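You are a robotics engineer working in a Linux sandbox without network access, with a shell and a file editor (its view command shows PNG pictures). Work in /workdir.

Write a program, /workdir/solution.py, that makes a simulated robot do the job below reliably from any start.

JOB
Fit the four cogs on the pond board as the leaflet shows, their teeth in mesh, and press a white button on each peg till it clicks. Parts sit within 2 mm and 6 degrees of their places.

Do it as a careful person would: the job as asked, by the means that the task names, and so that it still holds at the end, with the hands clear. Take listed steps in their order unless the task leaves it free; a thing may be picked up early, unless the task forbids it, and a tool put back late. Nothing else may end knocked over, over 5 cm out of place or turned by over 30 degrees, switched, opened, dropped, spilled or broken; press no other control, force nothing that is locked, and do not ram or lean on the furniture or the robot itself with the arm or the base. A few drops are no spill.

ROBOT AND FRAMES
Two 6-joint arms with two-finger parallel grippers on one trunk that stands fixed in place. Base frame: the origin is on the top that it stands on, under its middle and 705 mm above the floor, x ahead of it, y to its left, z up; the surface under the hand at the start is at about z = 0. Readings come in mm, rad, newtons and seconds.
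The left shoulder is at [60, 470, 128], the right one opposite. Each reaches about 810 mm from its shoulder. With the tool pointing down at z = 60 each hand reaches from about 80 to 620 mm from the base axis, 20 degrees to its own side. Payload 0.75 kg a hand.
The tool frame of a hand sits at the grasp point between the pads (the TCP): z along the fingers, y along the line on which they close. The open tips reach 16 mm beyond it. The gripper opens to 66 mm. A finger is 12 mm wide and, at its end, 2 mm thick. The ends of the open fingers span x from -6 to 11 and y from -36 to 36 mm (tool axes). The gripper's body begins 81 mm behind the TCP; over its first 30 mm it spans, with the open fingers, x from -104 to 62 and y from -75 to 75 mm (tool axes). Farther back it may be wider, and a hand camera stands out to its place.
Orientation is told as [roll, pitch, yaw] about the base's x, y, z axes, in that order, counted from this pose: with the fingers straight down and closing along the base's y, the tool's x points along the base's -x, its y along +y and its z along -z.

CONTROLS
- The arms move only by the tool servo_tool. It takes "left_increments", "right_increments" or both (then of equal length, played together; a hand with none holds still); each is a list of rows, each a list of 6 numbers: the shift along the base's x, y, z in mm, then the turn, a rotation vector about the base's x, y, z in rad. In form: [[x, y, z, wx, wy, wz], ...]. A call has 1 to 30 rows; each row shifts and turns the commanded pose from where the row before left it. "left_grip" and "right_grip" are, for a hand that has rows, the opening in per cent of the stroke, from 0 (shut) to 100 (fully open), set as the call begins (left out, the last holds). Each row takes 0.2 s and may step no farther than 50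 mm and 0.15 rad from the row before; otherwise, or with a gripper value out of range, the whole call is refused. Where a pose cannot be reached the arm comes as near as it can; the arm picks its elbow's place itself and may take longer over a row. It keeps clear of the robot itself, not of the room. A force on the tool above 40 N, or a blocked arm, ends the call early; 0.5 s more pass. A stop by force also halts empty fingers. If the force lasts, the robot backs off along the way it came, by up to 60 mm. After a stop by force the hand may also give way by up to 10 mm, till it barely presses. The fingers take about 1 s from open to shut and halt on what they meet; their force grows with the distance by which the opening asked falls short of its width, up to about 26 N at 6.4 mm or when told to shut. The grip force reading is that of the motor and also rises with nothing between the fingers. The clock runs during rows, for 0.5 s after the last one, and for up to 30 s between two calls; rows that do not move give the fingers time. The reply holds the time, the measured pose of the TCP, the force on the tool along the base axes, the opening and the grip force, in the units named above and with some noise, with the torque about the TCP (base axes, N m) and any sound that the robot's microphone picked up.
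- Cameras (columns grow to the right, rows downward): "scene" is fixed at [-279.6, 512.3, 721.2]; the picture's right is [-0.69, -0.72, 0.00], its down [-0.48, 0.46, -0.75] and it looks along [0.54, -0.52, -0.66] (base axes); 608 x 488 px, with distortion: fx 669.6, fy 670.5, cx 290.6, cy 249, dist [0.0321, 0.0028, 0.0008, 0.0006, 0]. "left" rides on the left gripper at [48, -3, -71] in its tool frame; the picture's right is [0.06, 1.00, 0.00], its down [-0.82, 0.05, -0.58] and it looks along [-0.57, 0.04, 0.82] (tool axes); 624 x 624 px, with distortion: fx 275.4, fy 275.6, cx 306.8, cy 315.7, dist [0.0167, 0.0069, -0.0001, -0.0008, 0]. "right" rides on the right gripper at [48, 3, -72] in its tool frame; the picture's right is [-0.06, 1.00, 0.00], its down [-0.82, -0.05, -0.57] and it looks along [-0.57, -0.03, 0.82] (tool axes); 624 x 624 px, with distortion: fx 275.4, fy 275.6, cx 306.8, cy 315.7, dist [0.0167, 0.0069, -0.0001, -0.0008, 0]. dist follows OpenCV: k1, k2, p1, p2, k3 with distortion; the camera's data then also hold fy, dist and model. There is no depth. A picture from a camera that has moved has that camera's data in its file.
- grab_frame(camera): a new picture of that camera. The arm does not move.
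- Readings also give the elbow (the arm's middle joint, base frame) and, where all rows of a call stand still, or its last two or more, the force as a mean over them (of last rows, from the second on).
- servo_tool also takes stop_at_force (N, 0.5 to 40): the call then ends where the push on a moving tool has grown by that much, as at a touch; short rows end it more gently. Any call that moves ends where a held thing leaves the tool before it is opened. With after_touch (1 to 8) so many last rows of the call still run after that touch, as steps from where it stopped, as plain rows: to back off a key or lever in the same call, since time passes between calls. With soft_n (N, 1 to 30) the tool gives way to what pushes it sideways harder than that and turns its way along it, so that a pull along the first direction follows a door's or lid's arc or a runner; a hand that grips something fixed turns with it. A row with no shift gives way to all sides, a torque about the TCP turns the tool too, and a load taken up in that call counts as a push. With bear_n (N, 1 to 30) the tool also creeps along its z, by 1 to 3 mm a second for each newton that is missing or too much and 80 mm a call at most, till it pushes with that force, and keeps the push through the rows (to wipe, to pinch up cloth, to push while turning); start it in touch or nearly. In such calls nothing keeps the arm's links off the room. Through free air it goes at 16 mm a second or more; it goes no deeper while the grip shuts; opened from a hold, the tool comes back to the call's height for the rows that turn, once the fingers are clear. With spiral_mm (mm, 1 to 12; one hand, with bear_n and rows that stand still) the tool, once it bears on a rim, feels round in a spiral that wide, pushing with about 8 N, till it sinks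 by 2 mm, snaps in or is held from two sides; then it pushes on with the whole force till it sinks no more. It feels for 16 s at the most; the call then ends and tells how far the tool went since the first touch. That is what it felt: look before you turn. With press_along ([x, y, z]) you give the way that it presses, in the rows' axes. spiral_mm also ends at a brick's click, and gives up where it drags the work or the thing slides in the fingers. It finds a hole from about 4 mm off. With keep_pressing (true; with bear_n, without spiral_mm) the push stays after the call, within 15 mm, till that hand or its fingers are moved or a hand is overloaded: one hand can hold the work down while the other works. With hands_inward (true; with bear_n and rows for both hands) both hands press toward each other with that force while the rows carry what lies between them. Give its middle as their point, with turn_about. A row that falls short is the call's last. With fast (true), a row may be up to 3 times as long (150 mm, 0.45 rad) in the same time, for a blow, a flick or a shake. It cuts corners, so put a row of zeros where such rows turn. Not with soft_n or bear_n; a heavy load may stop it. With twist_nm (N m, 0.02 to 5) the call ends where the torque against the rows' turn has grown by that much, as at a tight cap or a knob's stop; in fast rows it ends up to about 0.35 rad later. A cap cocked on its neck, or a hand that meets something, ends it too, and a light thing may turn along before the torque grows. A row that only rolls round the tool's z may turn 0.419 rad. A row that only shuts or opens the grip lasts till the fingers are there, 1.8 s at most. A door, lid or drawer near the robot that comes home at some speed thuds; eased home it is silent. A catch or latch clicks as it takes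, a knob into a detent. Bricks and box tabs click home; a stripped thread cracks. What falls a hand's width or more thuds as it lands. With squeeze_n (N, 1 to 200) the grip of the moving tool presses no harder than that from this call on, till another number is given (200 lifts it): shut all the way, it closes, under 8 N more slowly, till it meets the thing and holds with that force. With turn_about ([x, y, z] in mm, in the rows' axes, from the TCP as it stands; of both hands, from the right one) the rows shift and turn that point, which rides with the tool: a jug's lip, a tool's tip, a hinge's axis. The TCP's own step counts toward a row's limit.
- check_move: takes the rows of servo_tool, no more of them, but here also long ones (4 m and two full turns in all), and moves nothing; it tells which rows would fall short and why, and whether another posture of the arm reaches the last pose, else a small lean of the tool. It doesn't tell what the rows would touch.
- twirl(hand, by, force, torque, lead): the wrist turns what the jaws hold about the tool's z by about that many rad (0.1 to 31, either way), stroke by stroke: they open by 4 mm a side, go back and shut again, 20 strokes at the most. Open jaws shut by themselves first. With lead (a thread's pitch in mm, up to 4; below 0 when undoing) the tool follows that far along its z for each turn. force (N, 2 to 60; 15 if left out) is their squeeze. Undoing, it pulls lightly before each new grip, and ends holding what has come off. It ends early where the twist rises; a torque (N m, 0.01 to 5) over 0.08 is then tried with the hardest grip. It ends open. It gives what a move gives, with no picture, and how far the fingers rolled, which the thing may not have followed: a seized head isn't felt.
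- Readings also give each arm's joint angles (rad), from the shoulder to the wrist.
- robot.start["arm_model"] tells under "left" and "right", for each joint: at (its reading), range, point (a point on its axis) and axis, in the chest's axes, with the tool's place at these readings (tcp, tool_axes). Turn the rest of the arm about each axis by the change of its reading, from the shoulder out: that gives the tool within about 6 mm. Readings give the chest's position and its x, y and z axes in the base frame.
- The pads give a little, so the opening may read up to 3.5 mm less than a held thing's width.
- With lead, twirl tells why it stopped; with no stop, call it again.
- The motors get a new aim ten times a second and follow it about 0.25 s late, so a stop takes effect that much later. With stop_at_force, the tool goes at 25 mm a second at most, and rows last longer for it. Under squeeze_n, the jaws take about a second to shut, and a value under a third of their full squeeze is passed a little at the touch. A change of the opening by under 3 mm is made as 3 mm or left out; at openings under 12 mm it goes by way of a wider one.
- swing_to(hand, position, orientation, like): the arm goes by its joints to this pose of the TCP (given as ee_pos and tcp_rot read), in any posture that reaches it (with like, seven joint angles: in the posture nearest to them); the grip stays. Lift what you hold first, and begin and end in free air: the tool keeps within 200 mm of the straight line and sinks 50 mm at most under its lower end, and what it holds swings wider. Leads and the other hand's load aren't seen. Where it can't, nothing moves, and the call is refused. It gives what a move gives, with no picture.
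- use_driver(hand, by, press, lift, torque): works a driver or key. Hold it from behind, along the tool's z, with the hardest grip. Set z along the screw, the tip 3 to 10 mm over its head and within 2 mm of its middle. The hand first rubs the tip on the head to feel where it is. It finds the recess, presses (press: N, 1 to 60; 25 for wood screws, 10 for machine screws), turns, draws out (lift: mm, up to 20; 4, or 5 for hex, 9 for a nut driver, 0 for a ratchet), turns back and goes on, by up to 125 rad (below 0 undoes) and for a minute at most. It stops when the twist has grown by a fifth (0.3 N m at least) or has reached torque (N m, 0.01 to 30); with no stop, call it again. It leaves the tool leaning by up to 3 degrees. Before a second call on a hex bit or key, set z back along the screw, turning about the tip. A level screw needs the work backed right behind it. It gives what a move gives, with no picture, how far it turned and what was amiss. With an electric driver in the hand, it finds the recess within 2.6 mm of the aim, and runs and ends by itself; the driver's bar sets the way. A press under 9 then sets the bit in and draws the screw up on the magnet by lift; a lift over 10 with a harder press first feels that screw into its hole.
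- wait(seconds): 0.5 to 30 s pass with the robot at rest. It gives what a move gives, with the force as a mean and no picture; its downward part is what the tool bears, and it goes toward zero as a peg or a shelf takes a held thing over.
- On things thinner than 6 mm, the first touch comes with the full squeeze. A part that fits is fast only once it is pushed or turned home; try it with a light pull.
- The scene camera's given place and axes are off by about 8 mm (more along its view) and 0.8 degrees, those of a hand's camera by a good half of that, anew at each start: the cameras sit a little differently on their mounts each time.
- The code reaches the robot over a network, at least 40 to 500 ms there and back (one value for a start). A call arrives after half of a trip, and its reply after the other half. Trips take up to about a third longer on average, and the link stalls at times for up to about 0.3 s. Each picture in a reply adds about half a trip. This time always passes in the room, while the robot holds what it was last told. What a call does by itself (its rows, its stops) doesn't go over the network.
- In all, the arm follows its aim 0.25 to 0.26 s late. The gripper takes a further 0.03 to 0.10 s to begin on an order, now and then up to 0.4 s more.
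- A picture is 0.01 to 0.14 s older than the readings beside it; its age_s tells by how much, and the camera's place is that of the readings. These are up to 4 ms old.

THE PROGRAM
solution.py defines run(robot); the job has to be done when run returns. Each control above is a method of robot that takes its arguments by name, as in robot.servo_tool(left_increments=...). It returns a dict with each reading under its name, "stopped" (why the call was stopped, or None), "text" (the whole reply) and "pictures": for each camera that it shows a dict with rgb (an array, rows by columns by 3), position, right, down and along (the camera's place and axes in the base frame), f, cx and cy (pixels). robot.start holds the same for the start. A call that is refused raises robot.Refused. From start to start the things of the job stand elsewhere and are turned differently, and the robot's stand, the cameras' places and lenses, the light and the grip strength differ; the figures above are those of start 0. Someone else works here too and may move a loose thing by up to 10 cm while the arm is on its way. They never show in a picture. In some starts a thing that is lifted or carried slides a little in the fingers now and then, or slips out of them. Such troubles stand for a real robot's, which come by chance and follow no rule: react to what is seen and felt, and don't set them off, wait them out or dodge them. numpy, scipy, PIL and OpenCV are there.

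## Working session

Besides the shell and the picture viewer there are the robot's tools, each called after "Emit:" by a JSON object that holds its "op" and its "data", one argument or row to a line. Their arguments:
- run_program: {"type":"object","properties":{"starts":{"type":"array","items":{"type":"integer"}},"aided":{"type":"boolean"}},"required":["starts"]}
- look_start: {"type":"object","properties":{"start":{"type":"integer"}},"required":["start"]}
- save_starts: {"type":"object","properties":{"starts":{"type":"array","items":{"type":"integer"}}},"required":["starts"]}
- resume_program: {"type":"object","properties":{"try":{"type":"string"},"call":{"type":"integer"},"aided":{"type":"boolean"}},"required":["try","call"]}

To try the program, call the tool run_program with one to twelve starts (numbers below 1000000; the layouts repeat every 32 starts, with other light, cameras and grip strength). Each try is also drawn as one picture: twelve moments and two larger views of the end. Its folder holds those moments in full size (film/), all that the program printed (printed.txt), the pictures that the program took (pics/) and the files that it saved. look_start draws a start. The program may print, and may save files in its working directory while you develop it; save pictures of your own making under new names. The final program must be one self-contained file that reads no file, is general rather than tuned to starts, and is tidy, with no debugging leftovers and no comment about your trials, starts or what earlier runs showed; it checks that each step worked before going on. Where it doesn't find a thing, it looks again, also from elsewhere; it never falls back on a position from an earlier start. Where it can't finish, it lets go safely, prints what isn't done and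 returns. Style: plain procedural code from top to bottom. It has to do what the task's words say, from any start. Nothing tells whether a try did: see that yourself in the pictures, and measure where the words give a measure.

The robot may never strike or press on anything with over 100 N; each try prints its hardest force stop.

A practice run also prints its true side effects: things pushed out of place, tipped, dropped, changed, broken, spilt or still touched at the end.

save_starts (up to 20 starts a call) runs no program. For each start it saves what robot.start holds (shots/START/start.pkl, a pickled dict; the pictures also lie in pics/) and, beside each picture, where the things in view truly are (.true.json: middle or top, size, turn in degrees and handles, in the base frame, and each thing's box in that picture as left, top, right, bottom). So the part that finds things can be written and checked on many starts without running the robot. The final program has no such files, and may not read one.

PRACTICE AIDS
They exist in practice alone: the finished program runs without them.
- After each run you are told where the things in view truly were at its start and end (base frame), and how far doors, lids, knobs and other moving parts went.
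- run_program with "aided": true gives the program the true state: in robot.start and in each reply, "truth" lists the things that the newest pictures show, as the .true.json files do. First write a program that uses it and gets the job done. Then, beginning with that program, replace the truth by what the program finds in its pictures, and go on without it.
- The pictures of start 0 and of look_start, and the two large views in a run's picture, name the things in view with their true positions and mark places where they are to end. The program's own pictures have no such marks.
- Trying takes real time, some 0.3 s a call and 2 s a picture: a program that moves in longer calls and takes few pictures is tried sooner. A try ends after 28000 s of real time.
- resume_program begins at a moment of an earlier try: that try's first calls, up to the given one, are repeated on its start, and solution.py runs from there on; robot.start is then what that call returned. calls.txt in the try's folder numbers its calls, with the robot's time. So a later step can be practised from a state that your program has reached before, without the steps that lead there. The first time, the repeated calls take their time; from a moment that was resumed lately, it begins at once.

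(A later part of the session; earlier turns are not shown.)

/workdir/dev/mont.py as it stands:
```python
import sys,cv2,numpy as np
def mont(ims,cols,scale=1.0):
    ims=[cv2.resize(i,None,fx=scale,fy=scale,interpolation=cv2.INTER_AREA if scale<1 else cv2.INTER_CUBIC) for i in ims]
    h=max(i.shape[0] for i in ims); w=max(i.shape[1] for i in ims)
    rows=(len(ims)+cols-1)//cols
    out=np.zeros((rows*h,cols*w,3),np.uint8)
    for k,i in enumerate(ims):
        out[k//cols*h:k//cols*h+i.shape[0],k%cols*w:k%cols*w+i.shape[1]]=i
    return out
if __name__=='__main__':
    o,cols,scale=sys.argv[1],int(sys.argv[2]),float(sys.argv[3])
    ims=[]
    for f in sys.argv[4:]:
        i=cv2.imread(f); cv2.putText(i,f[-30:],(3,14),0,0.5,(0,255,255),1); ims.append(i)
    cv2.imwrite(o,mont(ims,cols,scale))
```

```bash
cd /workdir && for s in 1 2 24 4; do echo "#### $s"; cat runs/010_start$s/printed.txt | sed 's/  */ /g' | grep -v "parts " | awk '/===== white/{p=1} p' | grep -E "=====|lag|seat|heard|STOP|The |plan|press \[" | cut -c1-130; done | head -330
```

```text
#### 1
[164] ===== white right green 0.97 [ 253.96 -211.78 5.85]
[170] plan [ 0. 0. 29.88]
[192] lag 29.0 [-0.17 0.04 -0.17] [-0.02 -0.07 0.1 ] [1.3, 1.3, 2.8]
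[193] seat white 1.0 [ 0.4 -0.31 29.7 ] [0.29 0.02] 0.03
[198] seat white 1.0 [ 0.01 -0.34 28.41] [-0.45 0.21] -0.05
[202] press [-2.12 -1.75 0.46] [0.8, 1.0, 3.4]
[205] TEXT heard: snap
[210] seat white 1.0 [ 0.1 -0.1 27.35] [-0.13 0.23] -0.03
[210] ===== white left red 0.96 [230.18 232.84 6.46]
[215] plan [ 0. 0. -29.54]
[232] lag 29.0 [ 1.28 -0.87 3.46] [-0.28 -0.46 0.13] [3.5, -2.0, 14.1]
[233] seat white 0.7 [ 0.24 -0.05 36.53] [-0.01 -0.06] -0.01
[234] lag 26.5 [ 2.49 -1.08 4.12] [-0.6 -0.81 0.26] [5.2, -4.0, 14.2]
[235] seat white 0.63 [ 0.76 0.74 35.52] [ 0.56 -0.17] 0.1
[243] lag 29.0 [ 1.76 -0.25 3.17] [-0.14 -0.09 -0.03] [1.2, -2.3, 13.2]
[244] seat white 0.69 [ 0.09 0.14 34.99] [-0.1 0.38] 0.07
[245] lag 26.5 [ 1.75 -0.15 5.58] [-0.2 -0.19 0.08] [4.8, -2.3, 17.1]
[246] seat white 0.86 [-0.09 0.15 35.19] [-0.09 0.42] -0.07
[252] lag 29.0 [0.7 0.12 4.73] [-0.13 -0.32 -0.29] [4.8, -4.2, 17.2]
[253] seat white 0.86 [-0.04 0.04 35.1 ] [-0.22 0.31] 0.01
[254] lag 26.5 [0.82 0.12 7.06] [-0.34 -0.32 0.23] [3.6, -3.8, 18.4]
[255] seat white 0.64 [ 0.51 0.59 33.33] [0.48 0.11] 0.07
[264] lag 29.0 [-0.31 0.49 5.13] [ 0.04 -0.06 -0.49] [3.5, -1.2, 18.1]
[265] seat white 0.63 [ 0.4 0.34 34.13] [ 0.35 -0.18] -0.03
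[266] lag 26.5 [-0.09 0.39 6.18] [-0.35 -0.18 -0.48] [3.7, -1.7, 16.4]
[267] seat white 0.78 [ 0.14 0.2 34.62] [-0.15 0.21] 0.32
[276] lag 29.0 [-0.08 0.82 4.64] [-0.11 -0.16 0.05] [3.3, -3.9, 14.2]
[277] seat white 0.78 [ 0.02 0.15 34.57] [ 0.15 -0.08] -0.21
[278] lag 26.5 [-0.09 0.91 6.89] [-0.4 -0.47 -0.12] [4.3, -5.1, 16.7]
[279] seat white 0.73 [ 0.16 0.25 34.07] [ 0.21 -0. ] -0.12
The white part: the part does not go onto its peg.
[289] ===== white left red 0.97 [231.88 294.81 5.57]
[292] plan [ 0. 0. -29.25]
[313] lag 29.0 [-0.08 -0.69 5.77] [-0.43 -0.19 0.08] [0.0, -0.9, 13.5]
[314] seat white 0.85 [ 1.08 -0.29 35.4 ] [ 0.29 -0.5 ] -0.0
[315] lag 26.5 [1.27 0.3 2.39] [-0.58 -0.25 0.21] [1.0, -3.2, 9.5]
[316] seat white 0.88 [-0.72 -0.76 33.31] [-0.33 0.09] -0.05
[323] lag 29.0 [0.14 0.83 3.21] [ 0.01 -0. -0.02] [3.1, -2.3, 4.1]
[324] seat white 0.84 [-0.5 -0.77 33.73] [-0.28 0.1 ] -0.06
[325] lag 26.5 [-0.06 0.83 4.41] [ 0.01 -0. -0.02] [3.4, -2.7, 6.7]
[326] seat white 0.91 [-0.69 -0.83 32.35] [-0.54 0.19] 0.02
[332] lag 29.0 [0.58 0.19 3.28] [-0.15 -0.31 -0.06] [-0.2, -0.6, 12.5]
[333] seat white 0.8 [-0.27 -0.28 34.63] [-0.19 0.07] 0.18
[334] lag 26.5 [0.69 0.19 5.29] [-0.27 -0.31 -0.06] [1.7, -0.7, 17.1]
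[335] seat white 0.83 [-0.26 -0.22 34.52] [-0.17 0.02] 0.13
[340] lag 29.0 [0.59 0.4 4.41] [-0.69 -0. 0.45] [0.7, -2.7, 9.5]
[341] seat white 0.85 [-0.41 -0.26 34.71] [-0.39 0.23] 0.15
[342] lag 26.5 [0.75 0.48 6.22] [-0.58 -0.52 -0.07] [0.3, 0.7, 14.5]
[343] seat white 0.85 [-0.45 -0.23 34.61] [-0.38 0.13] -0.13
[349] lag 29.0 [0.59 0.52 4.7 ] [-0.14 0.03 0.01] [3.4, -3.5, 13.7]
[350] seat white 0.8 [-0.44 -0.24 34.72] [-0.33 0.24] -0.12
[351] lag 26.5 [0.81 0.53 6.34] [-0.4 -0.09 0.01] [4.0, -3.3, 17.7]
[352] seat white 0.85 [-0.35 -0.24 34.42] [-0.22 0.09] -0.01
The white part: the part does not go onto its peg.
[362] ===== white left red 0.96 [224.94 237.28 5.93]
[365] plan [ 0. 0. -29.63]
[388] lag 29.0 [-0.11 0.01 4.73] [-0.25 -0.22 -0.08] [2.7, -1.8, 7.0]
[389] seat white 0.9 [ 0.21 0.16 34.11] [-0.13 0.01] 0.1
[390] lag 26.5 [ 0. -0.09 6.75] [-0.41 -0.27 -0.02] [2.4, -2.1, 14.6]
[391] seat white 0.87 [ 0.06 0.05 34.25] [ 0.3 -0.36] -0.05
[396] lag 29.0 [ 0.02 -0.18 5.13] [-0.15 0.18 -0.48] [0.2, -1.0, 16.4]
[397] seat white 0.95 [ 0.24 -0.52 34.85] [-0.3 0.27] 0.01
[398] lag 26.5 [ 0.53 -0.27 7.36] [-0.36 0.03 -0.47] [-0.1, 1.6, 12.3]
[399] seat white 0.92 [ 0.08 -0.38 35.72] [-0.61 0.3 ] -0.08
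[404] lag 29.0 [1.31 0.06 4.51] [-0.11 -0.41 -0.09] [3.3, -2.5, 13.8]
[405] seat white 0.86 [-0.09 -0.14 36.81] [-0.13 0.34] 0.1
[406] lag 26.5 [1.12 0.45 4.9 ] [-0.05 -0.31 -0.09] [3.2, -1.9, 16.2]
[407] seat white 0.92 [-0.52 -0.59 34.86] [-0.13 0.43] -0.11
[412] lag 29.0 [0.05 0.61 4.33] [-0.35 -0.1 0.14] [0.7, -2.2, 12.9]
[413] seat white 0.9 [-0.68 -0.6 34.81] [-0.41 0.64] -0.05
[414] lag 26.5 [0.16 0.6 6.54] [-0.45 -0.19 -0.31] [1.9, -3.4, 17.1]
[415] seat white 0.89 [-0.7 -0.51 34.6 ] [-0.25 0.47] -0.17
[421] lag 29.0 [1.64 0.07 5.87] [-0.44 -0.27 -0.53] [1.2, -0.2, 13.9]
[422] seat white 0.81 [ 0.46 0.8 36.33] [0.04 0.39] 0.12
[423] lag 26.5 [ 2.35 -0.14 6.62] [-0.69 -0.58 -0.01] [2.2, 0.2, 14.2]
[424] seat white 0.47 [ 1.01 1.49 34.46] [ 0.4 -0.16] -0.06
The white part: the part does not go onto its peg.
[434] ===== white left red 0.96 [226.48 295.97 5.61]
[437] plan [ 0. 0. -29.97]
[455] lag 29.0 [ 1.49 -0.52 4.52] [-0.39 -0.18 -0.08] [2.2, -2.1, 13.4]
[456] seat white 0.87 [ 0.31 0.07 35.71] [-0.51 0.26] -0.02
[457] lag 26.5 [ 1.89 -0.82 6.54] [-0.5 -0.39 -0.19] [1.6, -0.6, 13.6]
[458] seat white 0.85 [ 0.12 -0.12 36.65] [-0.56 0.34] -0.03
[463] lag 29.0 [ 2.16 -0.62 4.61] [-0.08 -0.33 0.3 ] [2.2, 0.3, 13.1]
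[464] seat white 0.81 [ 0.34 0.1 36.79] [0.29 0.43] 0.1
[465] lag 26.5 [ 2.58 -0.62 5.54] [-0.26 -0.44 -0.21] [1.5, 0.0, 16.7]
[466] seat white 0.76 [ 0.6 0.92 34.94] [0.03 0.74] 0.17
[474] lag 29.0 [-0.22 0.65 3.8 ] [0.46 0.09 0.15] [3.3, -1.0, 17.8]
[475] seat white 0.89 [-0.52 -0.51 34.85] [-0.12 0.44] -0.11
[476] lag 26.5 [-0.33 0.55 6.1 ] [0.46 0.09 0.03] [3.7, -0.8, 19.0]
[477] seat white 0.92 [-0.5 -0.54 34.79] [-0.07 0.41] -0.17
[483] lag 29.0 [-0.09 0.83 2.31] [-0.57 -0.46 -0.07] [2.2, -2.8, 4.7]
[484] seat white 0.84 [-0.9 -0.67 34.77] [-0.5 0.66] -0.05
[485] lag 26.5 [-0.38 0.83 4.6 ] [-0.56 -0.34 -0.13] [-4.0, 6.5, 5.4]
[486] seat white 0.9 [-0.76 -0.7 34.45] [-0.21 0.52] -0.1
[495] lag 29.0 [-0.23 0.77 5.19] [-0.1 0.01 -0.19] [-1.8, 3.2, 16.9]
[496] seat white 0.86 [-0.46 -0.37 34.86] [-0.33 0.54] 0.03
[497] lag 26.5 [0.56 0.26 6.05] [-0.42 -0.46 -0.3 ] [-0.7, 2.4, 16.7]
[498] seat white 0.84 [-0.46 -0.38 34.74] [-0.15 0.54] -0.22
The white part: the part does not go onto its peg.
[508] ===== white left red 0.96 [216.9 238.01 5.88]
[511] plan [ 0. 0. -29.74]
[527] lag 29.0 [0.19 0.83 0.33] [ 0.46 -0.14 -0.09] [0.9, -1.5, 3.7]
[528] seat white 1.0 [-0.65 0.1 29.47] [ 0.37 -0.01] -0.08
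[533] seat white 1.0 [-0.47 -0.4 28.92] [0.51 0.47] 0.07
[538] press [0.09 1.61 0.43] [1.5, -2.4, 4.7]
[549] seat white 1.0 [-0.58 -0.17 28.81] [0.06 0.37] 0.0
[553] press [-0.13 0.6 0.22] [0.4, 0.1, 6.5]
[565] seat white 1.0 [-0.61 -0.13 28.89] [0.37 0.4 ] -0.05
[570] press [-0.91 -0.41 0.99] [-0.3, -1.1, 3.3]
[582] seat white 1.0 [-0.57 0. 29.04] [0.04 0.24] 0.0
[582] ===== white left yellow 0.95 [233.61 354.26 6.61]
[585] plan [ 0. 0. -29.05]
[605] lag 29.0 [-0.1 1. 2.79] [-0.18 -0.12 -0.09] [2.8, -3.3, 3.7]
[606] seat white 1.0 [-0.28 -0.18 31.08] [-0.67 0.32] 0.04
[611] seat white 0.96 [-0.39 -0.51 28.9 ] [0.27 0.3 ] 0.04
[616] press [-0.91 0.08 0.7 ] [1.1, -2.7, 3.8]
[619] TEXT heard: snap
[624] seat white 0.96 [-0.22 -0.24 27.74] [0.17 0.37] -0.03
[624] ===== white left blue 0.9 [220.47 295.22 5.74]
[627] plan [ 0. 0. -32.08]
[647] lag 29.0 [-0.3 0.81 1.92] [-0.29 -0.22 0.36] [2.1, -4.2, 3.9]
[648] seat white 0.95 [-0.47 -0.5 30.56] [0.26 0.06] -0.04
[653] seat white 1.0 [-0.03 -0.31 29.24] [0.19 0.18] -0.03
[657] press [ 0.05 -0.02 0.5 ] [1.0, -3.1, 4.6]
[671] seat white 1.0 [-0.38 -0. 28.91] [-0.24 0.15] 0.02
[675] press [-1.12 1.38 0.26] [4.2, -7.9, 13.0]
[689] seat white 1.0 [-0.38 -0.42 28.91] [0.02 0.31] -0.04
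[693] press [ 0.75 -0.42 1.17] [1.7, -1.8, 4.0]
[707] seat white 1.0 [-0.39 -0.39 28.94] [0.06 0.04] 0.12
#### 2
[171] ===== white right green 0.97 [ 258.17 -165.59 5.77]
[177] plan [ 0. -6. 29.89]
[196] lag 29.0 [-0.06 1.1 6.13] [ 0.47 0.02 -0.04] [6.8, 13.0, 4.0]
[197] seat white 0.94 [-1.6 0.34 35.06] [-0.24 -0.61] 0.06
[198] lag 26.5 [1.36 0.2 3.25] [ 0.69 -0.31 -0.08] [1.2, 1.4, 8.2]
[199] seat white 0.81 [ 0.14 0.33 33.48] [0.01 0.61] 0.16
[207] lag 29.0 [ 0.34 -0.4 3.35] [ 0.32 -0.35 0.03] [1.5, 1.0, 10.1]
[208] seat white 0.79 [ 0.1 0.19 33.5 ] [0.06 0.73] -0.14
[209] lag 26.5 [ 0.34 -0.3 5.94] [ 0.16 -0.32 0.02] [-6.8, -15.0, 5.2]
[210] seat white 0.83 [ 0.15 0.16 33.66] [0.06 0.68] -0.01
[219] lag 29.0 [-0.68 -0.83 4.3 ] [ 0. -0.04 0.07] [2.6, 5.6, 15.3]
[220] seat white 0.78 [ 0.22 0.17 33.64] [0.34 0.85] 0.05
[221] lag 26.5 [-0.28 -0.63 6.22] [ 0.22 -0.16 -0.1 ] [3.1, 5.8, 15.6]
[222] seat white 0.78 [ 0.03 0.16 33.2 ] [-0.09 0.74] -0.02
[229] lag 29.0 [ 0.32 -0.53 3.69] [ 0.09 -0.35 0.31] [4.3, 7.1, 13.1]
[230] seat white 0.75 [-0.45 0.62 32.93] [-0.72 0.55] 0.22
[231] lag 26.5 [ 0.33 -0.53 6.1 ] [ 0.18 -0.28 0.15] [3.2, 6.6, 15.2]
[232] seat white 0.75 [-0.38 0.6 33.07] [-0.46 0.73] -0.19
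[239] lag 29.0 [-0.19 -0.38 4.44] [ 0.21 -0.54 0.11] [5.7, 9.1, 14.1]
[240] seat white 0.78 [-0.34 0.39 32.89] [-0.54 0.67] -0.22
[241] lag 26.5 [-0.18 -0.28 6.95] [ 0.29 -0.36 0.13] [-9.9, -17.9, 3.7]
[242] seat white 0.76 [-0.13 0.4 33.18] [-0.4 0.75] -0.12
The white part: the part does not go onto its peg.
[252] ===== white left red 0.95 [228.21 285.35 6.06]
[257] plan [ 0. 0. -25.28]
[273] lag 29.0 [-0.13 0.92 0.28] [-0. -0.12 0.24] [0.1, -1.3, 3.5]
[274] seat white 1.0 [-0.61 -0.3 30.87] [-0.34 0.35] -0.04
[279] seat white 1.0 [-0.21 -0.57 29.01] [0.2 0.56] 0.09
[286] press [-0.24 -0.84 0.44] [-0.4, -1.3, 5.7]
[288] TEXT heard: snap
[293] seat white 1.0 [-0.2 -0.23 27.93] [-0. 0.49] 0.02
[293] ===== white right green 0.94 [ 254.06 -166.56 5.81]
[298] plan [ 0. -6. 30.72]
[318] lag 29.0 [-0.8 -0.07 5.41] [ 0.43 -0.06 0.14] [7.1, 12.4, 4.2]
[319] seat white 0.84 [-0.4 -0.13 34.59] [1.06 0.41] -0.01
[320] lag 26.5 [-0.6 -0.57 1.49] [ 0.37 -0.46 0.26] [4.1, 8.1, 10.0]
[321] seat white 0.85 [ 0.68 -0.79 30. ] [ 0.38 -0.27] -0.07
[326] seat white 0.99 [ 0.19 -0.22 28.72] [-0.12 0.12] 0.05
[330] press [-0.05 -0.32 0.79] [1.9, 3.0, 4.6]
[342] TEXT heard: snap
[347] seat white 1.0 [ 0.15 -0.21 27.64] [-0.3 0.22] -0.0
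[347] ===== white left yellow 0.87 [221.97 345.55 6.35]
[352] plan [ 0. 0. -26.62]
[369] lag 29.0 [-0.49 0.18 4. ] [0.09 0.07 0.03] [-1.0, 1.4, 8.4]
[370] seat white 1.0 [ 0.4 -0.31 32.89] [-0.48 0.11] 0.01
[371] lag 26.5 [-0.44 0.09 1.73] [0.29 0.23 0.01] [-0.1, -0.4, 4.3]
[372] seat white 1.0 [ 0.32 -0.13 28.09] [-0.48 -0.03] -0.12
[377] seat white 1.0 [ 0.14 -0.27 28.77] [0.3 0.54] 0.05
[382] press [-0.49 0.34 0.19] [1.2, -0.9, 6.9]
[385] TEXT heard: snap
[390] seat white 1.0 [-0.13 -0.26 27.58] [-0.06 0.63] 0.03
[393] ===== white left blue 0.49 [217.12 405.96 6.02]
[396] plan [ 0. 0. -29.6]
[416] lag 29.0 [-0.81 0.87 -0.05] [0.18 0.2 0.15] [2.3, -1.4, 8.9]
[417] seat white 1.0 [-0.15 -0.7 28.9 ] [ 0.1 -0.02] 0.01
[422] seat white 1.0 [-0.16 -0.58 29.06] [0.22 0.25] 0.04
[426] press [ 0.01 -0.61 0.49] [3.4, -3.2, 8.8]
[438] TEXT heard: snap
[443] seat white 1.0 [-0.08 -0.2 27.99] [0.11 0.12] -0.03
#### 24
[151] ===== white right green 0.98 [ 286.78 -132.22 6.54]
[157] plan [ 0. -18. 30.55]
[174] lag 29.0 [2.89 2.01 4.41] [ 0.88 -0.93 0.27] [6.3, 14.6, 14.1]
[175] seat white 0.23 [-1.23 0.48 29.02] [-0.99 -0.2 ] 0.01
[176] lag 26.5 [2.87 1.85 6.83] [ 1.29 -1.11 0.15] [7.7, 16.1, 15.4]
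[177] seat white 0.23 [-0.93 -0.28 30.1 ] [-0.45 -0.71] -0.0
[186] lag 29.0 [0.03 1.29 6.19] [ 0.84 -0.27 -0.04] [2.9, 6.5, 13.6]
[187] seat white 0.31 [-0.65 -0.94 30.79] [-0.25 -0.76] 0.03
[188] lag 26.5 [-0.03 1.34 8.56] [ 0.87 -0.57 0.14] [3.1, 9.1, 14.6]
[189] seat white 0.19 [-0.56 -0.88 30.7 ] [-0.54 -0.6 ] -0.02
[194] lag 29.0 [0.29 0.27 6.7 ] [ 0.66 -0.55 -0.11] [-0.4, -0.8, 9.0]
[195] seat white 0.3 [-0.4 0.13 29.97] [-0.13 -0.37] -0.01
[196] lag 26.5 [0.84 1.45 8.64] [ 1.08 -0.52 -0.07] [-4.4, -9.9, 3.4]
[197] seat white 0.3 [-0.69 -0.61 30.37] [-0.28 -0.51] 0.01
[203] lag 29.0 [1.31 1.83 5.67] [ 0.69 -0.49 0.01] [2.5, 7.3, 13.3]
[204] seat white 0.26 [-0.72 -0.34 29.98] [-0.59 -0.23] 0.04
[205] lag 26.5 [2.64 2.44 7.01] [ 0.92 -0.7 -0.08] [4.8, 8.4, 9.8]
[206] seat white 0.24 [-0.82 -0.06 29.77] [-0.42 -0.32] 0.03
[212] lag 29.0 [0.54 0.64 6.17] [ 0.25 -0.32 -0.22] [2.3, 3.0, 15.4]
[213] seat white 0.26 [-1.53 -0.18 28.94] [-0.86 0.08] -0.07
[214] lag 26.5 [0.76 0.86 8.28] [ 0.53 -0.49 -0.17] [3.0, 7.8, 18.8]
[215] seat white 0.25 [-1.61 -0.78 29.26] [-0.69 -0.6 ] -0.08
The white part: the part does not go onto its peg.
[227] ===== white left red 0.88 [228.16 337.89 6.93]
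[232] plan [ 0. 0. -22.81]
[252] lag 29.0 [0.69 0.71 1.49] [ 0.01 -0.38 0.08] [2.1, -1.7, 5.2]
[253] seat white 1.0 [-0.43 -0.82 32.67] [-0.22 0.26] -0.05
[254] lag 26.5 [0.49 0.53 2.49] [-0.03 -0.49 0.09] [1.9, -1.2, 8.2]
[255] seat white 1.0 [-0.37 -0.89 31.2 ] [-0.2 0.19] -0.02
[260] seat white 1.0 [-0.18 -0.57 29.75] [-0.02 0.22] 0.01
[264] press [-0.58 0.55 1.09] [2.7, -1.6, 9.0]
[267] TEXT heard: snap
[272] seat white 1.0 [-0.23 -0.41 28.61] [0.03 0.26] -0.03
[272] ===== white right green 0.86 [ 281.72 -135.05 5.53]
[277] plan [ 0. -18. 30.57]
[280] plan [ 0. -18. 30.57]
[302] lag 29.0 [-1.02 0.11 5.12] [ 0.09 -0.48 0.25] [2.3, 5.9, 13.3]
[303] seat white 0.58 [-0.38 0.42 33.89] [-0.32 0.78] -0.05
[304] lag 26.5 [-0.51 0.22 6.83] [ 0.36 -0.65 0.36] [2.5, 6.3, 13.3]
[305] seat white 0.57 [-1.3 1.61 32.46] [0.78 0.65] -0.09
[313] lag 29.0 [0.48 0.22 3.46] [ 0.56 -0.53 0.26] [2.9, 6.2, 4.6]
[314] seat white 0.56 [-0.72 1.13 32.56] [0.04 0.13] 0.03
[315] lag 26.5 [0.23 0.62 5.45] [ 0.45 -0.41 0.1 ] [-7.4, -16.0, 0.3]
[316] seat white 0.62 [-0.99 0.92 32.06] [-0.14 0.41] 0.22
[320] lag 29.0 [0.39 0.46 2.23] [ 0.51 -0.35 0.26] [4.1, 9.8, 12.5]
[321] seat white 0.56 [-0.53 0.81 32.13] [-0.22 0.94] -0.07
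[322] lag 26.5 [0.41 0.35 4.81] [ 0.52 -0.24 0.03] [-5.6, -11.9, 1.5]
[323] seat white 0.55 [-0.66 0.86 32.06] [0.16 0.51] -0.2
[329] lag 29.0 [0.23 0.23 2.21] [ 0.25 -0.31 -0.03] [-0.4, -1.6, 4.4]
[330] seat white 0.65 [-0.4 0.57 32.03] [-0.39 0.69] -0.05
[331] lag 26.5 [0.24 0.31 4.66] [ 0.3 -0.16 -0.06] [1.9, 4.7, 8.7]
[332] seat white 0.68 [-0.49 0.67 31.96] [-0.17 0.6 ] -0.14
[338] lag 29.0 [-0. 0.43 1.63] [ 0.41 -0.38 0.04] [3.4, 10.7, 15.1]
[339] seat white 0.65 [-0.18 0.52 31.75] [-0.33 0.76] 0.07
[340] lag 26.5 [-0.07 0.39 4.17] [ 0.36 -0.2 0.21] [-7.6, -15.7, 3.0]
[341] seat white 0.62 [-0.22 0.52 31.85] [-0.19 0.47] -0.01
The white part: the part does not go onto its peg.
[353] ===== white right green 0.87 [ 352.45 -121.55 5.46]
[356] plan [ 0. -12. 60.38]
[377] lag 29.0 [0.82 1.6 5.73] [ 0.79 -0.52 0.09] [3.6, 9.3, 12.5]
[378] seat white 0.33 [-0.13 -0.21 32.09] [ 0.02 -0.31] 0.02
[379] lag 26.5 [0.7 1.58 8.05] [ 0.95 -0.29 -0.14] [6.1, 13.4, 13.8]
[380] seat white 0.24 [ 0.03 -0.46 32.36] [-0.08 -0.16] 0.14
[384] lag 29.0 [-0.62 -0.31 4.25] [ 0.43 -0.38 0.37] [9.3, 17.9, 0.3]
[385] seat white 0.77 [ 0.37 0.03 33.6 ] [-0.79 1.26] -0.18
[386] lag 26.5 [-0.73 -0.12 6.52] [ 0.54 -0.31 0.35] [3.6, 7.6, 13.4]
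[387] seat white 0.75 [ 0.4 -0. 33.67] [-0.74 1.03] -0.02
[396] lag 29.0 [-0.69 0.45 5.98] [ 0.36 -0.33 0.06] [5.4, 10.7, 13.6]
[397] seat white 0.25 [-0.34 -0.64 32.06] [ 0.03 -0.28] -0.01
[398] lag 26.5 [-0.88 0.35 8.5 ] [ 0.7 -0.55 0.09] [-5.3, -7.9, 5.1]
[399] seat white 0.27 [ 0.22 -0.11 33.23] [0.41 0.52] 0.05
[408] lag 29.0 [-0.15 0.73 6.66] [ 0.5 -0.18 0.09] [-1.5, -1.3, 5.4]
[409] seat white 0.25 [-0.11 -0.83 32.46] [ 0.08 -0.54] 0.1
[410] lag 26.5 [-0.76 0.84 5.81] [ 0.22 -0.2 0.19] [6.2, 10.7, 15.2]
[411] seat white 0.58 [-0.62 0.19 33.43] [-0.6 0.66] 0.07
[420] lag 29.0 [-1.4 -1.08 3.08] [-0.51 0.29 -0.14] [5.7, 13.9, 3.1]
[421] seat white 0.72 [ 0.27 0.02 33.78] [-0.43 0.19] 0.04
[422] lag 26.5 [-1.63 -0.88 5.39] [-0.36 0.2 -0.11] [0.3, 1.4, 16.2]
[423] seat white 0.76 [ 0.23 0.07 33.92] [0.34 0.23] 0.01
The white part: the part does not go onto its peg.
[433] ===== white right green 0.96 [ 350.18 -120.33 5.48]
[436] plan [ 0. -12. 30.33]
[456] lag 29.0 [0.38 0.44 4.6 ] [ 0.26 -0.1 -0.03] [3.3, 6.0, 12.7]
[457] seat white 0.77 [-0.46 0.94 34.51] [-0.62 1.23] 0.18
[458] lag 26.5 [0.43 1.07 5.95] [ 0.39 -0.35 0.2 ] [4.5, 8.9, 15.9]
[459] seat white 0.51 [-0.96 1.28 33.67] [ 0.15 -0.13] 0.11
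[464] lag 29.0 [-0.18 0.92 7.79] [ 0.39 -0.36 0.21] [5.2, 6.9, 14.3]
[465] seat white 0.2 [-1.12 0.66 29.79] [-0.85 0.36] 0.11
[466] lag 26.5 [-0.02 1.13 10. ] [ 1.12 -0.59 -0.2 ] [4.2, 6.9, 14.8]
[467] seat white 0.29 [-2.54 -0.42 28.6 ] [-0.9 -0.07] -0.13
[472] lag 29.0 [1.41 1.2 2.52] [ 0.44 -0.44 -0.3 ] [3.8, 10.1, 12.1]
[473] seat white 0.61 [-0.93 1.41 32.44] [0.11 0.1 ] -0.26
[474] lag 26.5 [1.39 1.2 5.03] [ 0.54 -0.51 -0.21] [4.7, 12.0, 16.1]
[475] seat white 0.59 [-0.99 1.36 32.42] [0.12 0.26] -0.32
[481] lag 29.0 [0.56 0.15 2.51] [ 0.24 -0.22 0.09] [3.9, 10.0, 12.7]
[482] seat white 0.57 [-0.84 1.31 32.56] [-0.41 0.36] -0.06
[483] lag 26.5 [0.52 0.16 5.02] [ 0.42 -0.31 0.15] [3.5, 9.9, 13.3]
[484] seat white 0.6 [-0.78 1.31 32.6 ] [-0.11 0.18] 0.0
[488] lag 29.0 [0.66 0.04 2.5 ] [ 0.35 -0.4 -0.27] [4.3, 8.7, 9.3]
[489] seat white 0.61 [-0.74 1.22 32.62] [0.03 0.36] 0.0
[490] lag 26.5 [0.66 0. 4.82] [ 0.41 -0.17 -0.25] [-2.9, -8.1, 6.7]
[491] seat white 0.61 [-0.67 1.27 32.6 ] [-0.02 0.34] 0.11
The white part: the part does not go onto its peg.
[501] ===== white right green 0.89 [ 349.21 -119.8 5.35]
[504] plan [ 0. -12. 30.9]
[526] lag 29.0 [2.29 0.36 6.89] [ 0.49 -1.02 -0.16] [6.5, 10.1, 14.6]
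[527] seat white 0.36 [-0.99 -0.15 31.34] [ 0.67 -1.1 ] 0.04
[528] lag 26.5 [2.88 0.44 8.76] [ 0.99 -1.13 -0.12] [-1.4, -2.2, 8.1]
[529] seat white 0.29 [-0.91 0.06 30.9 ] [-0.52 0.02] 0.05
[535] lag 29.0 [0.8 0.87 4.54] [ 0.37 -0.49 0.16] [4.3, 8.4, 15.7]
[536] seat white 0.48 [ 0.81 -0.17 35.55] [ 1.54 -1.02] 0.06
[537] lag 26.5 [1.04 0.87 6.63] [ 0.66 -0.54 0.02] [4.4, 9.0, 14.8]
[538] seat white 0.51 [ 0.8 -0.06 35.29] [ 1.34 -0.45] 0.0
[547] lag 29.0 [ 0.79 -0.21 7.26] [ 0.44 -0.34 0.21] [6.2, 9.8, 15.2]
[548] seat white 0.33 [-0.7 -0.65 31.84] [ 0.09 -0.57] -0.06
[549] lag 26.5 [1.73 0.42 7.73] [ 1.01 -0.81 0.29] [6.9, 7.4, 9.5]
[550] seat white 0.33 [-0.78 -0.36 31.28] [-0.19 -0.51] 0.09
[554] lag 29.0 [ 0.14 -0.1 7.45] [ 0.68 -0.49 -0.09] [5.4, 9.6, 15.0]
[555] seat white 0.3 [-0.59 0.38 30.83] [ 0.24 -0.09] 0.07
[556] lag 26.5 [0.73 1.49 9.61] [ 0.99 -0.46 -0.15] [-3.9, -8.1, 4.5]
[557] seat white 0.32 [-0.07 0.51 31.43] [ 0.54 -0.46] 0.09
[562] lag 29.0 [2.24 1.25 3.05] [ 0.56 -0.52 -0.03] [5.4, 9.0, 4.7]
[563] seat white 0.48 [-1.07 1.48 33.52] [ 0.57 -0.27] 0.01
[564] lag 26.5 [1.7 0.97 4.47] [ 0.6 -0.57 -0.05] [-1.4, -3.9, 3.0]
[565] seat white 0.55 [-1.44 1.69 32.27] [ 0.06 -0.08] 0.05
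The white part: the part does not go onto its peg.
[575] ===== white right green 0.96 [ 343.57 -119.34 5.4 ]
[578] plan [ 0. -12. 30.59]
[600] lag 29.0 [-0.44 0.89 5.88] [ 0.2 -0.14 -0.05] [-1.4, -0.7, 10.3]
[601] seat white 0.83 [-0.06 -0. 35.59] [-0.11 -0.02] 0.08
[602] lag 26.5 [0.14 0.85 5.04] [ 0.46 -0.17 0.19] [3.8, 9.4, 15.0]
[603] seat white 0.54 [-0.27 0.41 32.77] [ 0.95 -0.35] 0.04
[611] lag 29.0 [0.17 0.4 2.91] [ 0.09 -0.37 0.24] [4.4, 7.6, 13.9]
[612] seat white 0.6 [-0.33 0.42 32.6 ] [ 0.55 -0.06] -0.11
[613] lag 26.5 [0.25 0.36 5.33] [ 0.23 -0.16 0.16] [1.2, 3.5, 13.9]
[614] seat white 0.58 [-0.4 0.43 32.5 ] [0.46 0.13] -0.03
[618] lag 29.0 [-0.36 0.43 3.48] [ 0.13 -0.42 0.14] [1.9, 5.1, 13.9]
[619] seat white 0.67 [-0.57 0.47 32.13] [0.46 0.24] -0.1
```

```bash
cd /workdir && cat > dev/crop.py <<'E'
import sys,pickle; sys.path[:0]=['.','dev']
import numpy as np,cv2
from mont import mont
log,kp=pickle.load(open(sys.argv[1]+'/log.pkl','rb'))
box=[int(v) for v in sys.argv[2].split(',')]; z=float(sys.argv[3])
ims=[]
for i in map(int,sys.argv[4:]):
    while log[i][0]!='grab_frame': i+=1
    im=(255*(log[i][2]['pictures'][log[i][1]['camera']]['rgb'][box[1]:box[3],box[0]:box[2],::-1]/255.)**.6).astype(np.uint8); im=cv2.resize(im,None,fx=z,fy=z,interpolation=cv2.INTER_CUBIC); cv2.putText(im,str(i),(3,14),0,.5,(0,255,255)); ims.append(im)
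cv2.imwrite('view/a.png',mont(ims,4))
E
python dev/crop.py runs/010_start1 210,190,400,380 2.1 228 233 235 244 255 533 538 545 616 620 658 667
python - <<'E'
import pickle
log,kp=pickle.load(open('/workdir/runs/010_start1/log.pkl','rb'))
for i in (233,235,533,539,549,611,624):
    while log[i][0]!='grab_frame': i+=1
    print(i)
    for t in log[i][2]['truth']:
        if 'button' in str(t) or 'cog' in str(t): print('  ',t)
E
cat runs/010_start2/printed.txt | sed 's/  */ /g' | sed -n '/^\[330\]/,/^\[347\]/p'
```

```text
233
   {'name': 'cog board', 'centre': [290.0, 41.0, 26.0], 'size': [208.0, 143.0, 52.0], 'yaw': -91.0, 'tilt': 0, 'foot_top_z': [0.0, 52.0]}
   {'name': 'red cog', 'centre': [282.0, 95.0, 33.0], 'size': [79.0, 78.0, 28.0], 'yaw': -91.0, 'tilt': 0, 'foot_top_z': [19.0, 47.0]}
   {'name': 'yellow cog', 'centre': [312.0, 47.0, 31.0], 'size': [47.0, 45.0, 24.0], 'yaw': 55.0, 'tilt': 0, 'foot_top_z': [19.0, 43.0]}
   {'name': 'blue cog', 'centre': [275.0, 14.0, 31.0], 'size': [63.0, 62.0, 24.0], 'yaw': 96.0, 'tilt': 0, 'foot_top_z': [19.0, 43.0]}
   {'name': 'green cog', 'centre': [315.0, -20.0, 31.0], 'size': [55.0, 55.0, 24.0], 'yaw': -5.0, 'tilt': 0, 'foot_top_z': [19.0, 43.0]}
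   {'name': 'peg button', 'centre': [230.0, 355.0, 15.0], 'size': [18.0, 18.0, 18.0], 'yaw': -97.0, 'tilt': 0, 'foot_top_z': [6.0, 24.0]}
   {'name': 'peg button', 'centre': [227.0, 295.0, 15.0], 'size': [18.0, 18.0, 18.0], 'yaw': -97.0, 'tilt': 0, 'foot_top_z': [6.0, 24.0]}
   {'name': 'peg button', 'centre': [284.0, 93.0, 59.0], 'size': [18.0, 18.0, 18.0], 'yaw': -127.0, 'tilt': 12, 'foot_top_z': [48.0, 70.0]}
   {'name': 'peg button', 'centre': [315.0, -20.0, 53.0], 'size': [18.0, 18.0, 18.0], 'yaw': -60.0, 'tilt': 0, 'foot_top_z': [44.0, 62.0]}
235
   {'name': 'cog board', 'centre': [290.0, 41.0, 26.0], 'size': [208.0, 143.0, 52.0], 'yaw': -91.0, 'tilt': 0, 'foot_top_z': [0.0, 52.0]}
   {'name': 'red cog', 'centre': [282.0, 95.0, 33.0], 'size': [79.0, 78.0, 28.0], 'yaw': -91.0, 'tilt': 0, 'foot_top_z': [19.0, 47.0]}
   {'name': 'yellow cog', 'centre': [312.0, 47.0, 31.0], 'size': [47.0, 45.0, 24.0], 'yaw': 55.0, 'tilt': 0, 'foot_top_z': [19.0, 43.0]}
   {'name': 'blue cog', 'centre': [275.0, 14.0, 31.0], 'size': [63.0, 62.0, 24.0], 'yaw': 96.0, 'tilt': 0, 'foot_top_z': [19.0, 43.0]}
   {'name': 'green cog', 'centre': [315.0, -20.0, 31.0], 'size': [55.0, 55.0, 24.0], 'yaw': -5.0, 'tilt': 0, 'foot_top_z': [19.0, 43.0]}
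   {'name': 'peg button', 'centre': [230.0, 355.0, 15.0], 'size': [18.0, 18.0, 18.0], 'yaw': -97.0, 'tilt': 0, 'foot_top_z': [6.0, 24.0]}
   {'name': 'peg button', 'centre': [227.0, 295.0, 15.0], 'size': [18.0, 18.0, 18.0], 'yaw': -97.0, 'tilt': 0, 'foot_top_z': [6.0, 24.0]}
   {'name': 'peg button', 'centre': [285.0, 93.0, 58.0], 'size': [18.0, 18.0, 18.0], 'yaw': -127.0, 'tilt': 22, 'foot_top_z': [46.0, 70.0]}
   {'name': 'peg button', 'centre': [315.0, -20.0, 53.0], 'size': [18.0, 18.0, 18.0], 'yaw': -60.0, 'tilt': 0, 'foot_top_z': [44.0, 62.0]}
533
   {'name': 'cog board', 'centre': [271.0, 64.0, 26.0], 'size': [208.0, 143.0, 52.0], 'yaw': -84.0, 'tilt': 0, 'foot_top_z': [0.0, 52.0]}
   {'name': 'red cog', 'centre': [258.0, 117.0, 33.0], 'size': [79.0, 78.0, 28.0], 'yaw': -85.0, 'tilt': 0, 'foot_top_z': [19.0, 47.0]}
   {'name': 'yellow cog', 'centre': [292.0, 72.0, 31.0], 'size': [47.0, 45.0, 24.0], 'yaw': 62.0, 'tilt': 0, 'foot_top_z': [19.0, 43.0]}
   {'name': 'blue cog', 'centre': [260.0, 36.0, 31.0], 'size': [63.0, 62.0, 24.0], 'yaw': 103.0, 'tilt': 0, 'foot_top_z': [19.0, 43.0]}
   {'name': 'green cog', 'centre': [303.0, 7.0, 31.0], 'size': [55.0, 55.0, 24.0], 'yaw': 1.0, 'tilt': 0, 'foot_top_z': [19.0, 43.0]}
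   {'name': 'peg button', 'centre': [230.0, 355.0, 15.0], 'size': [18.0, 18.0, 18.0], 'yaw': -97.0, 'tilt': 0, 'foot_top_z': [6.0, 24.0]}
   {'name': 'peg button', 'centre': [215.0, 296.0, 15.0], 'size': [18.0, 18.0, 18.0], 'yaw': -100.0, 'tilt': 0, 'foot_top_z': [6.0, 24.0]}
   {'name': 'peg button', 'centre': [258.0, 117.0, 54.0], 'size': [18.0, 18.0, 18.0], 'yaw': -129.0, 'tilt': 0, 'foot_top_z': [45.0, 63.0]}
   {'name': 'peg button', 'centre': [303.0, 7.0, 53.0], 'size': [18.0, 18.0, 18.0], 'yaw': -53.0, 'tilt': 0, 'foot_top_z': [44.0, 62.0]}
539
   {'name': 'cog board', 'centre': [271.0, 64.0, 26.0], 'size': [208.0, 143.0, 52.0], 'yaw': -84.0, 'tilt': 0, 'foot_top_z': [0.0, 52.0]}
   {'name': 'red cog', 'centre': [258.0, 117.0, 33.0], 'size': [79.0, 78.0, 28.0], 'yaw': -85.0, 'tilt': 0, 'foot_top_z': [19.0, 47.0]}
   {'name': 'yellow cog', 'centre': [292.0, 72.0, 31.0], 'size': [47.0, 45.0, 24.0], 'yaw': 62.0, 'tilt': 0, 'foot_top_z': [19.0, 43.0]}
   {'name': 'blue cog', 'centre': [260.0, 36.0, 31.0], 'size': [63.0, 62.0, 24.0], 'yaw': 103.0, 'tilt': 0, 'foot_top_z': [19.0, 43.0]}
   {'name': 'green cog', 'centre': [303.0, 7.0, 31.0], 'size': [55.0, 55.0, 24.0], 'yaw': 1.0, 'tilt': 0, 'foot_top_z': [19.0, 43.0]}
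   {'name': 'peg button', 'centre': [230.0, 355.0, 15.0], 'size': [18.0, 18.0, 18.0], 'yaw': -97.0, 'tilt': 0, 'foot_top_z': [6.0, 24.0]}
   {'name': 'peg button', 'centre': [215.0, 296.0, 15.0], 'size': [18.0, 18.0, 18.0], 'yaw': -100.0, 'tilt': 0, 'foot_top_z': [6.0, 24.0]}
   {'name': 'peg button', 'centre': [258.0, 117.0, 54.0], 'size': [18.0, 18.0, 18.0], 'yaw': -129.0, 'tilt': 0, 'foot_top_z': [45.0, 63.0]}
   {'name': 'peg button', 'centre': [303.0, 7.0, 53.0], 'size': [18.0, 18.0, 18.0], 'yaw': -53.0, 'tilt': 0, 'foot_top_z': [44.0, 62.0]}
549
   {'name': 'cog board', 'centre': [271.0, 64.0, 26.0], 'size': [208.0, 143.0, 52.0], 'yaw': -84.0, 'tilt': 0, 'foot_top_z': [0.0, 52.0]}
   {'name': 'red cog', 'centre': [258.0, 117.0, 33.0], 'size': [79.0, 78.0, 28.0], 'yaw': -85.0, 'tilt': 0, 'foot_top_z': [19.0, 47.0]}
   {'name': 'yellow cog', 'centre': [293.0, 72.0, 31.0], 'size': [47.0, 45.0, 24.0], 'yaw': 62.0, 'tilt': 0, 'foot_top_z': [19.0, 43.0]}
   {'name': 'blue cog', 'centre': [260.0, 36.0, 31.0], 'size': [63.0, 62.0, 24.0], 'yaw': 103.0, 'tilt': 0, 'foot_top_z': [19.0, 43.0]}
   {'name': 'green cog', 'centre': [303.0, 7.0, 31.0], 'size': [55.0, 55.0, 24.0], 'yaw': 1.0, 'tilt': 0, 'foot_top_z': [19.0, 43.0]}
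   {'name': 'peg button', 'centre': [230.0, 355.0, 15.0], 'size': [18.0, 18.0, 18.0], 'yaw': -97.0, 'tilt': 0, 'foot_top_z': [6.0, 24.0]}
   {'name': 'peg button', 'centre': [215.0, 296.0, 15.0], 'size': [18.0, 18.0, 18.0], 'yaw': -100.0, 'tilt': 0, 'foot_top_z': [6.0, 24.0]}
   {'name': 'peg button', 'centre': [258.0, 117.0, 54.0], 'size': [18.0, 18.0, 18.0], 'yaw': -129.0, 'tilt': 0, 'foot_top_z': [45.0, 63.0]}
   {'name': 'peg button', 'centre': [303.0, 7.0, 53.0], 'size': [18.0, 18.0, 18.0], 'yaw': -53.0, 'tilt': 0, 'foot_top_z': [44.0, 62.0]}
611
   {'name': 'cog board', 'centre': [271.0, 64.0, 26.0], 'size': [208.0, 143.0, 52.0], 'yaw': -84.0, 'tilt': 0, 'foot_top_z': [0.0, 52.0]}
   {'name': 'red cog', 'centre': [258.0, 117.0, 33.0], 'size': [79.0, 78.0, 28.0], 'yaw': -85.0, 'tilt': 0, 'foot_top_z': [19.0, 47.0]}
   {'name': 'yellow cog', 'centre': [293.0, 72.0, 31.0], 'size': [47.0, 45.0, 24.0], 'yaw': 62.0, 'tilt': 0, 'foot_top_z': [19.0, 43.0]}
   {'name': 'blue cog', 'centre': [260.0, 36.0, 31.0], 'size': [63.0, 62.0, 24.0], 'yaw': 103.0, 'tilt': 0, 'foot_top_z': [19.0, 43.0]}
   {'name': 'green cog', 'centre': [303.0, 7.0, 31.0], 'size': [55.0, 55.0, 24.0], 'yaw': 1.0, 'tilt': 0, 'foot_top_z': [19.0, 43.0]}
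   {'name': 'peg button', 'centre': [292.0, 72.0, 54.0], 'size': [18.0, 18.0, 18.0], 'yaw': -127.0, 'tilt': 0, 'foot_top_z': [45.0, 63.0]}
   {'name': 'peg button', 'centre': [215.0, 296.0, 15.0], 'size': [18.0, 18.0, 18.0], 'yaw': -100.0, 'tilt': 0, 'foot_top_z': [6.0, 24.0]}
   {'name': 'peg button', 'centre': [258.0, 117.0, 54.0], 'size': [18.0, 18.0, 18.0], 'yaw': -128.0, 'tilt': 0, 'foot_top_z': [45.0, 63.0]}
   {'name': 'peg button', 'centre': [303.0, 7.0, 53.0], 'size': [18.0, 18.0, 18.0], 'yaw': -53.0, 'tilt': 0, 'foot_top_z': [44.0, 62.0]}
624
   {'name': 'cog board', 'centre': [271.0, 64.0, 26.0], 'size': [208.0, 143.0, 52.0], 'yaw': -84.0, 'tilt': 0, 'foot_top_z': [0.0, 52.0]}
   {'name': 'red cog', 'centre': [258.0, 117.0, 33.0], 'size': [79.0, 78.0, 28.0], 'yaw': -85.0, 'tilt': 0, 'foot_top_z': [19.0, 47.0]}
   {'name': 'yellow cog', 'centre': [293.0, 72.0, 31.0], 'size': [47.0, 45.0, 24.0], 'yaw': 62.0, 'tilt': 0, 'foot_top_z': [19.0, 43.0]}
   {'name': 'blue cog', 'centre': [260.0, 36.0, 31.0], 'size': [63.0, 62.0, 24.0], 'yaw': 103.0, 'tilt': 0, 'foot_top_z': [19.0, 43.0]}
   {'name': 'green cog', 'centre': [303.0, 7.0, 31.0], 'size': [55.0, 55.0, 24.0], 'yaw': 1.0, 'tilt': 0, 'foot_top_z': [19.0, 43.0]}
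   {'name': 'peg button', 'centre': [293.0, 72.0, 53.0], 'size': [18.0, 18.0, 18.0], 'yaw': -127.0, 'tilt': 0, 'foot_top_z': [44.0, 62.0]}
   {'name': 'peg button', 'centre': [215.0, 296.0, 15.0], 'size': [18.0, 18.0, 18.0], 'yaw': -100.0, 'tilt': 0, 'foot_top_z': [6.0, 24.0]}
   {'name': 'peg button', 'centre': [258.0, 117.0, 54.0], 'size': [18.0, 18.0, 18.0], 'yaw': -128.0, 'tilt': 0, 'foot_top_z': [45.0, 63.0]}
   {'name': 'peg button', 'centre': [303.0, 7.0, 53.0], 'size': [18.0, 18.0, 18.0], 'yaw': -53.0, 'tilt': 0, 'foot_top_z': [44.0, 62.0]}
[330] press [-0.05 -0.32 0.79] [1.9, 3.0, 4.6]
[332] press 3 [0.05 0.08 0.2 ] [4.3, 5.7, 10.8]
[333] press 6 [-0.05 0.78 -0.35] [6.3, 11.1, 14.6]
[334] press 9 [-0.05 0.88 -0.44] [4.4, 8.2, 16.5]
[335] press 12 [-0.05 0.88 -0.42] [4.3, 6.8, 18.1]
[336] press 15 [ 0.05 0.98 -0.4 ] [2.4, 4.6, 21.2]
[337] press 18 [ 0.15 1.18 -0.38] [2.5, 5.0, 20.5]
[338] press 21 [ 0.45 1.67 -0.44] [2.1, 5.8, 22.1]
[339] press 24 [ 1.25 3.37 -0.4 ] [2.0, 4.1, 21.3]
[340] press 27 [ 1.55 4.46 -0.76] [4.0, 7.5, 26.2]
[341] press 30 [ 1.55 4.46 -0.74] [3.6, 7.4, 27.1]
[342] TEXT heard: snap
[342] press 33 [ 1.55 6.15 -1.89] [2.3, 5.7, 22.6]
[347] board 407 [-0.25 -0.11 -0.27 -0. 0. 0.01]
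```

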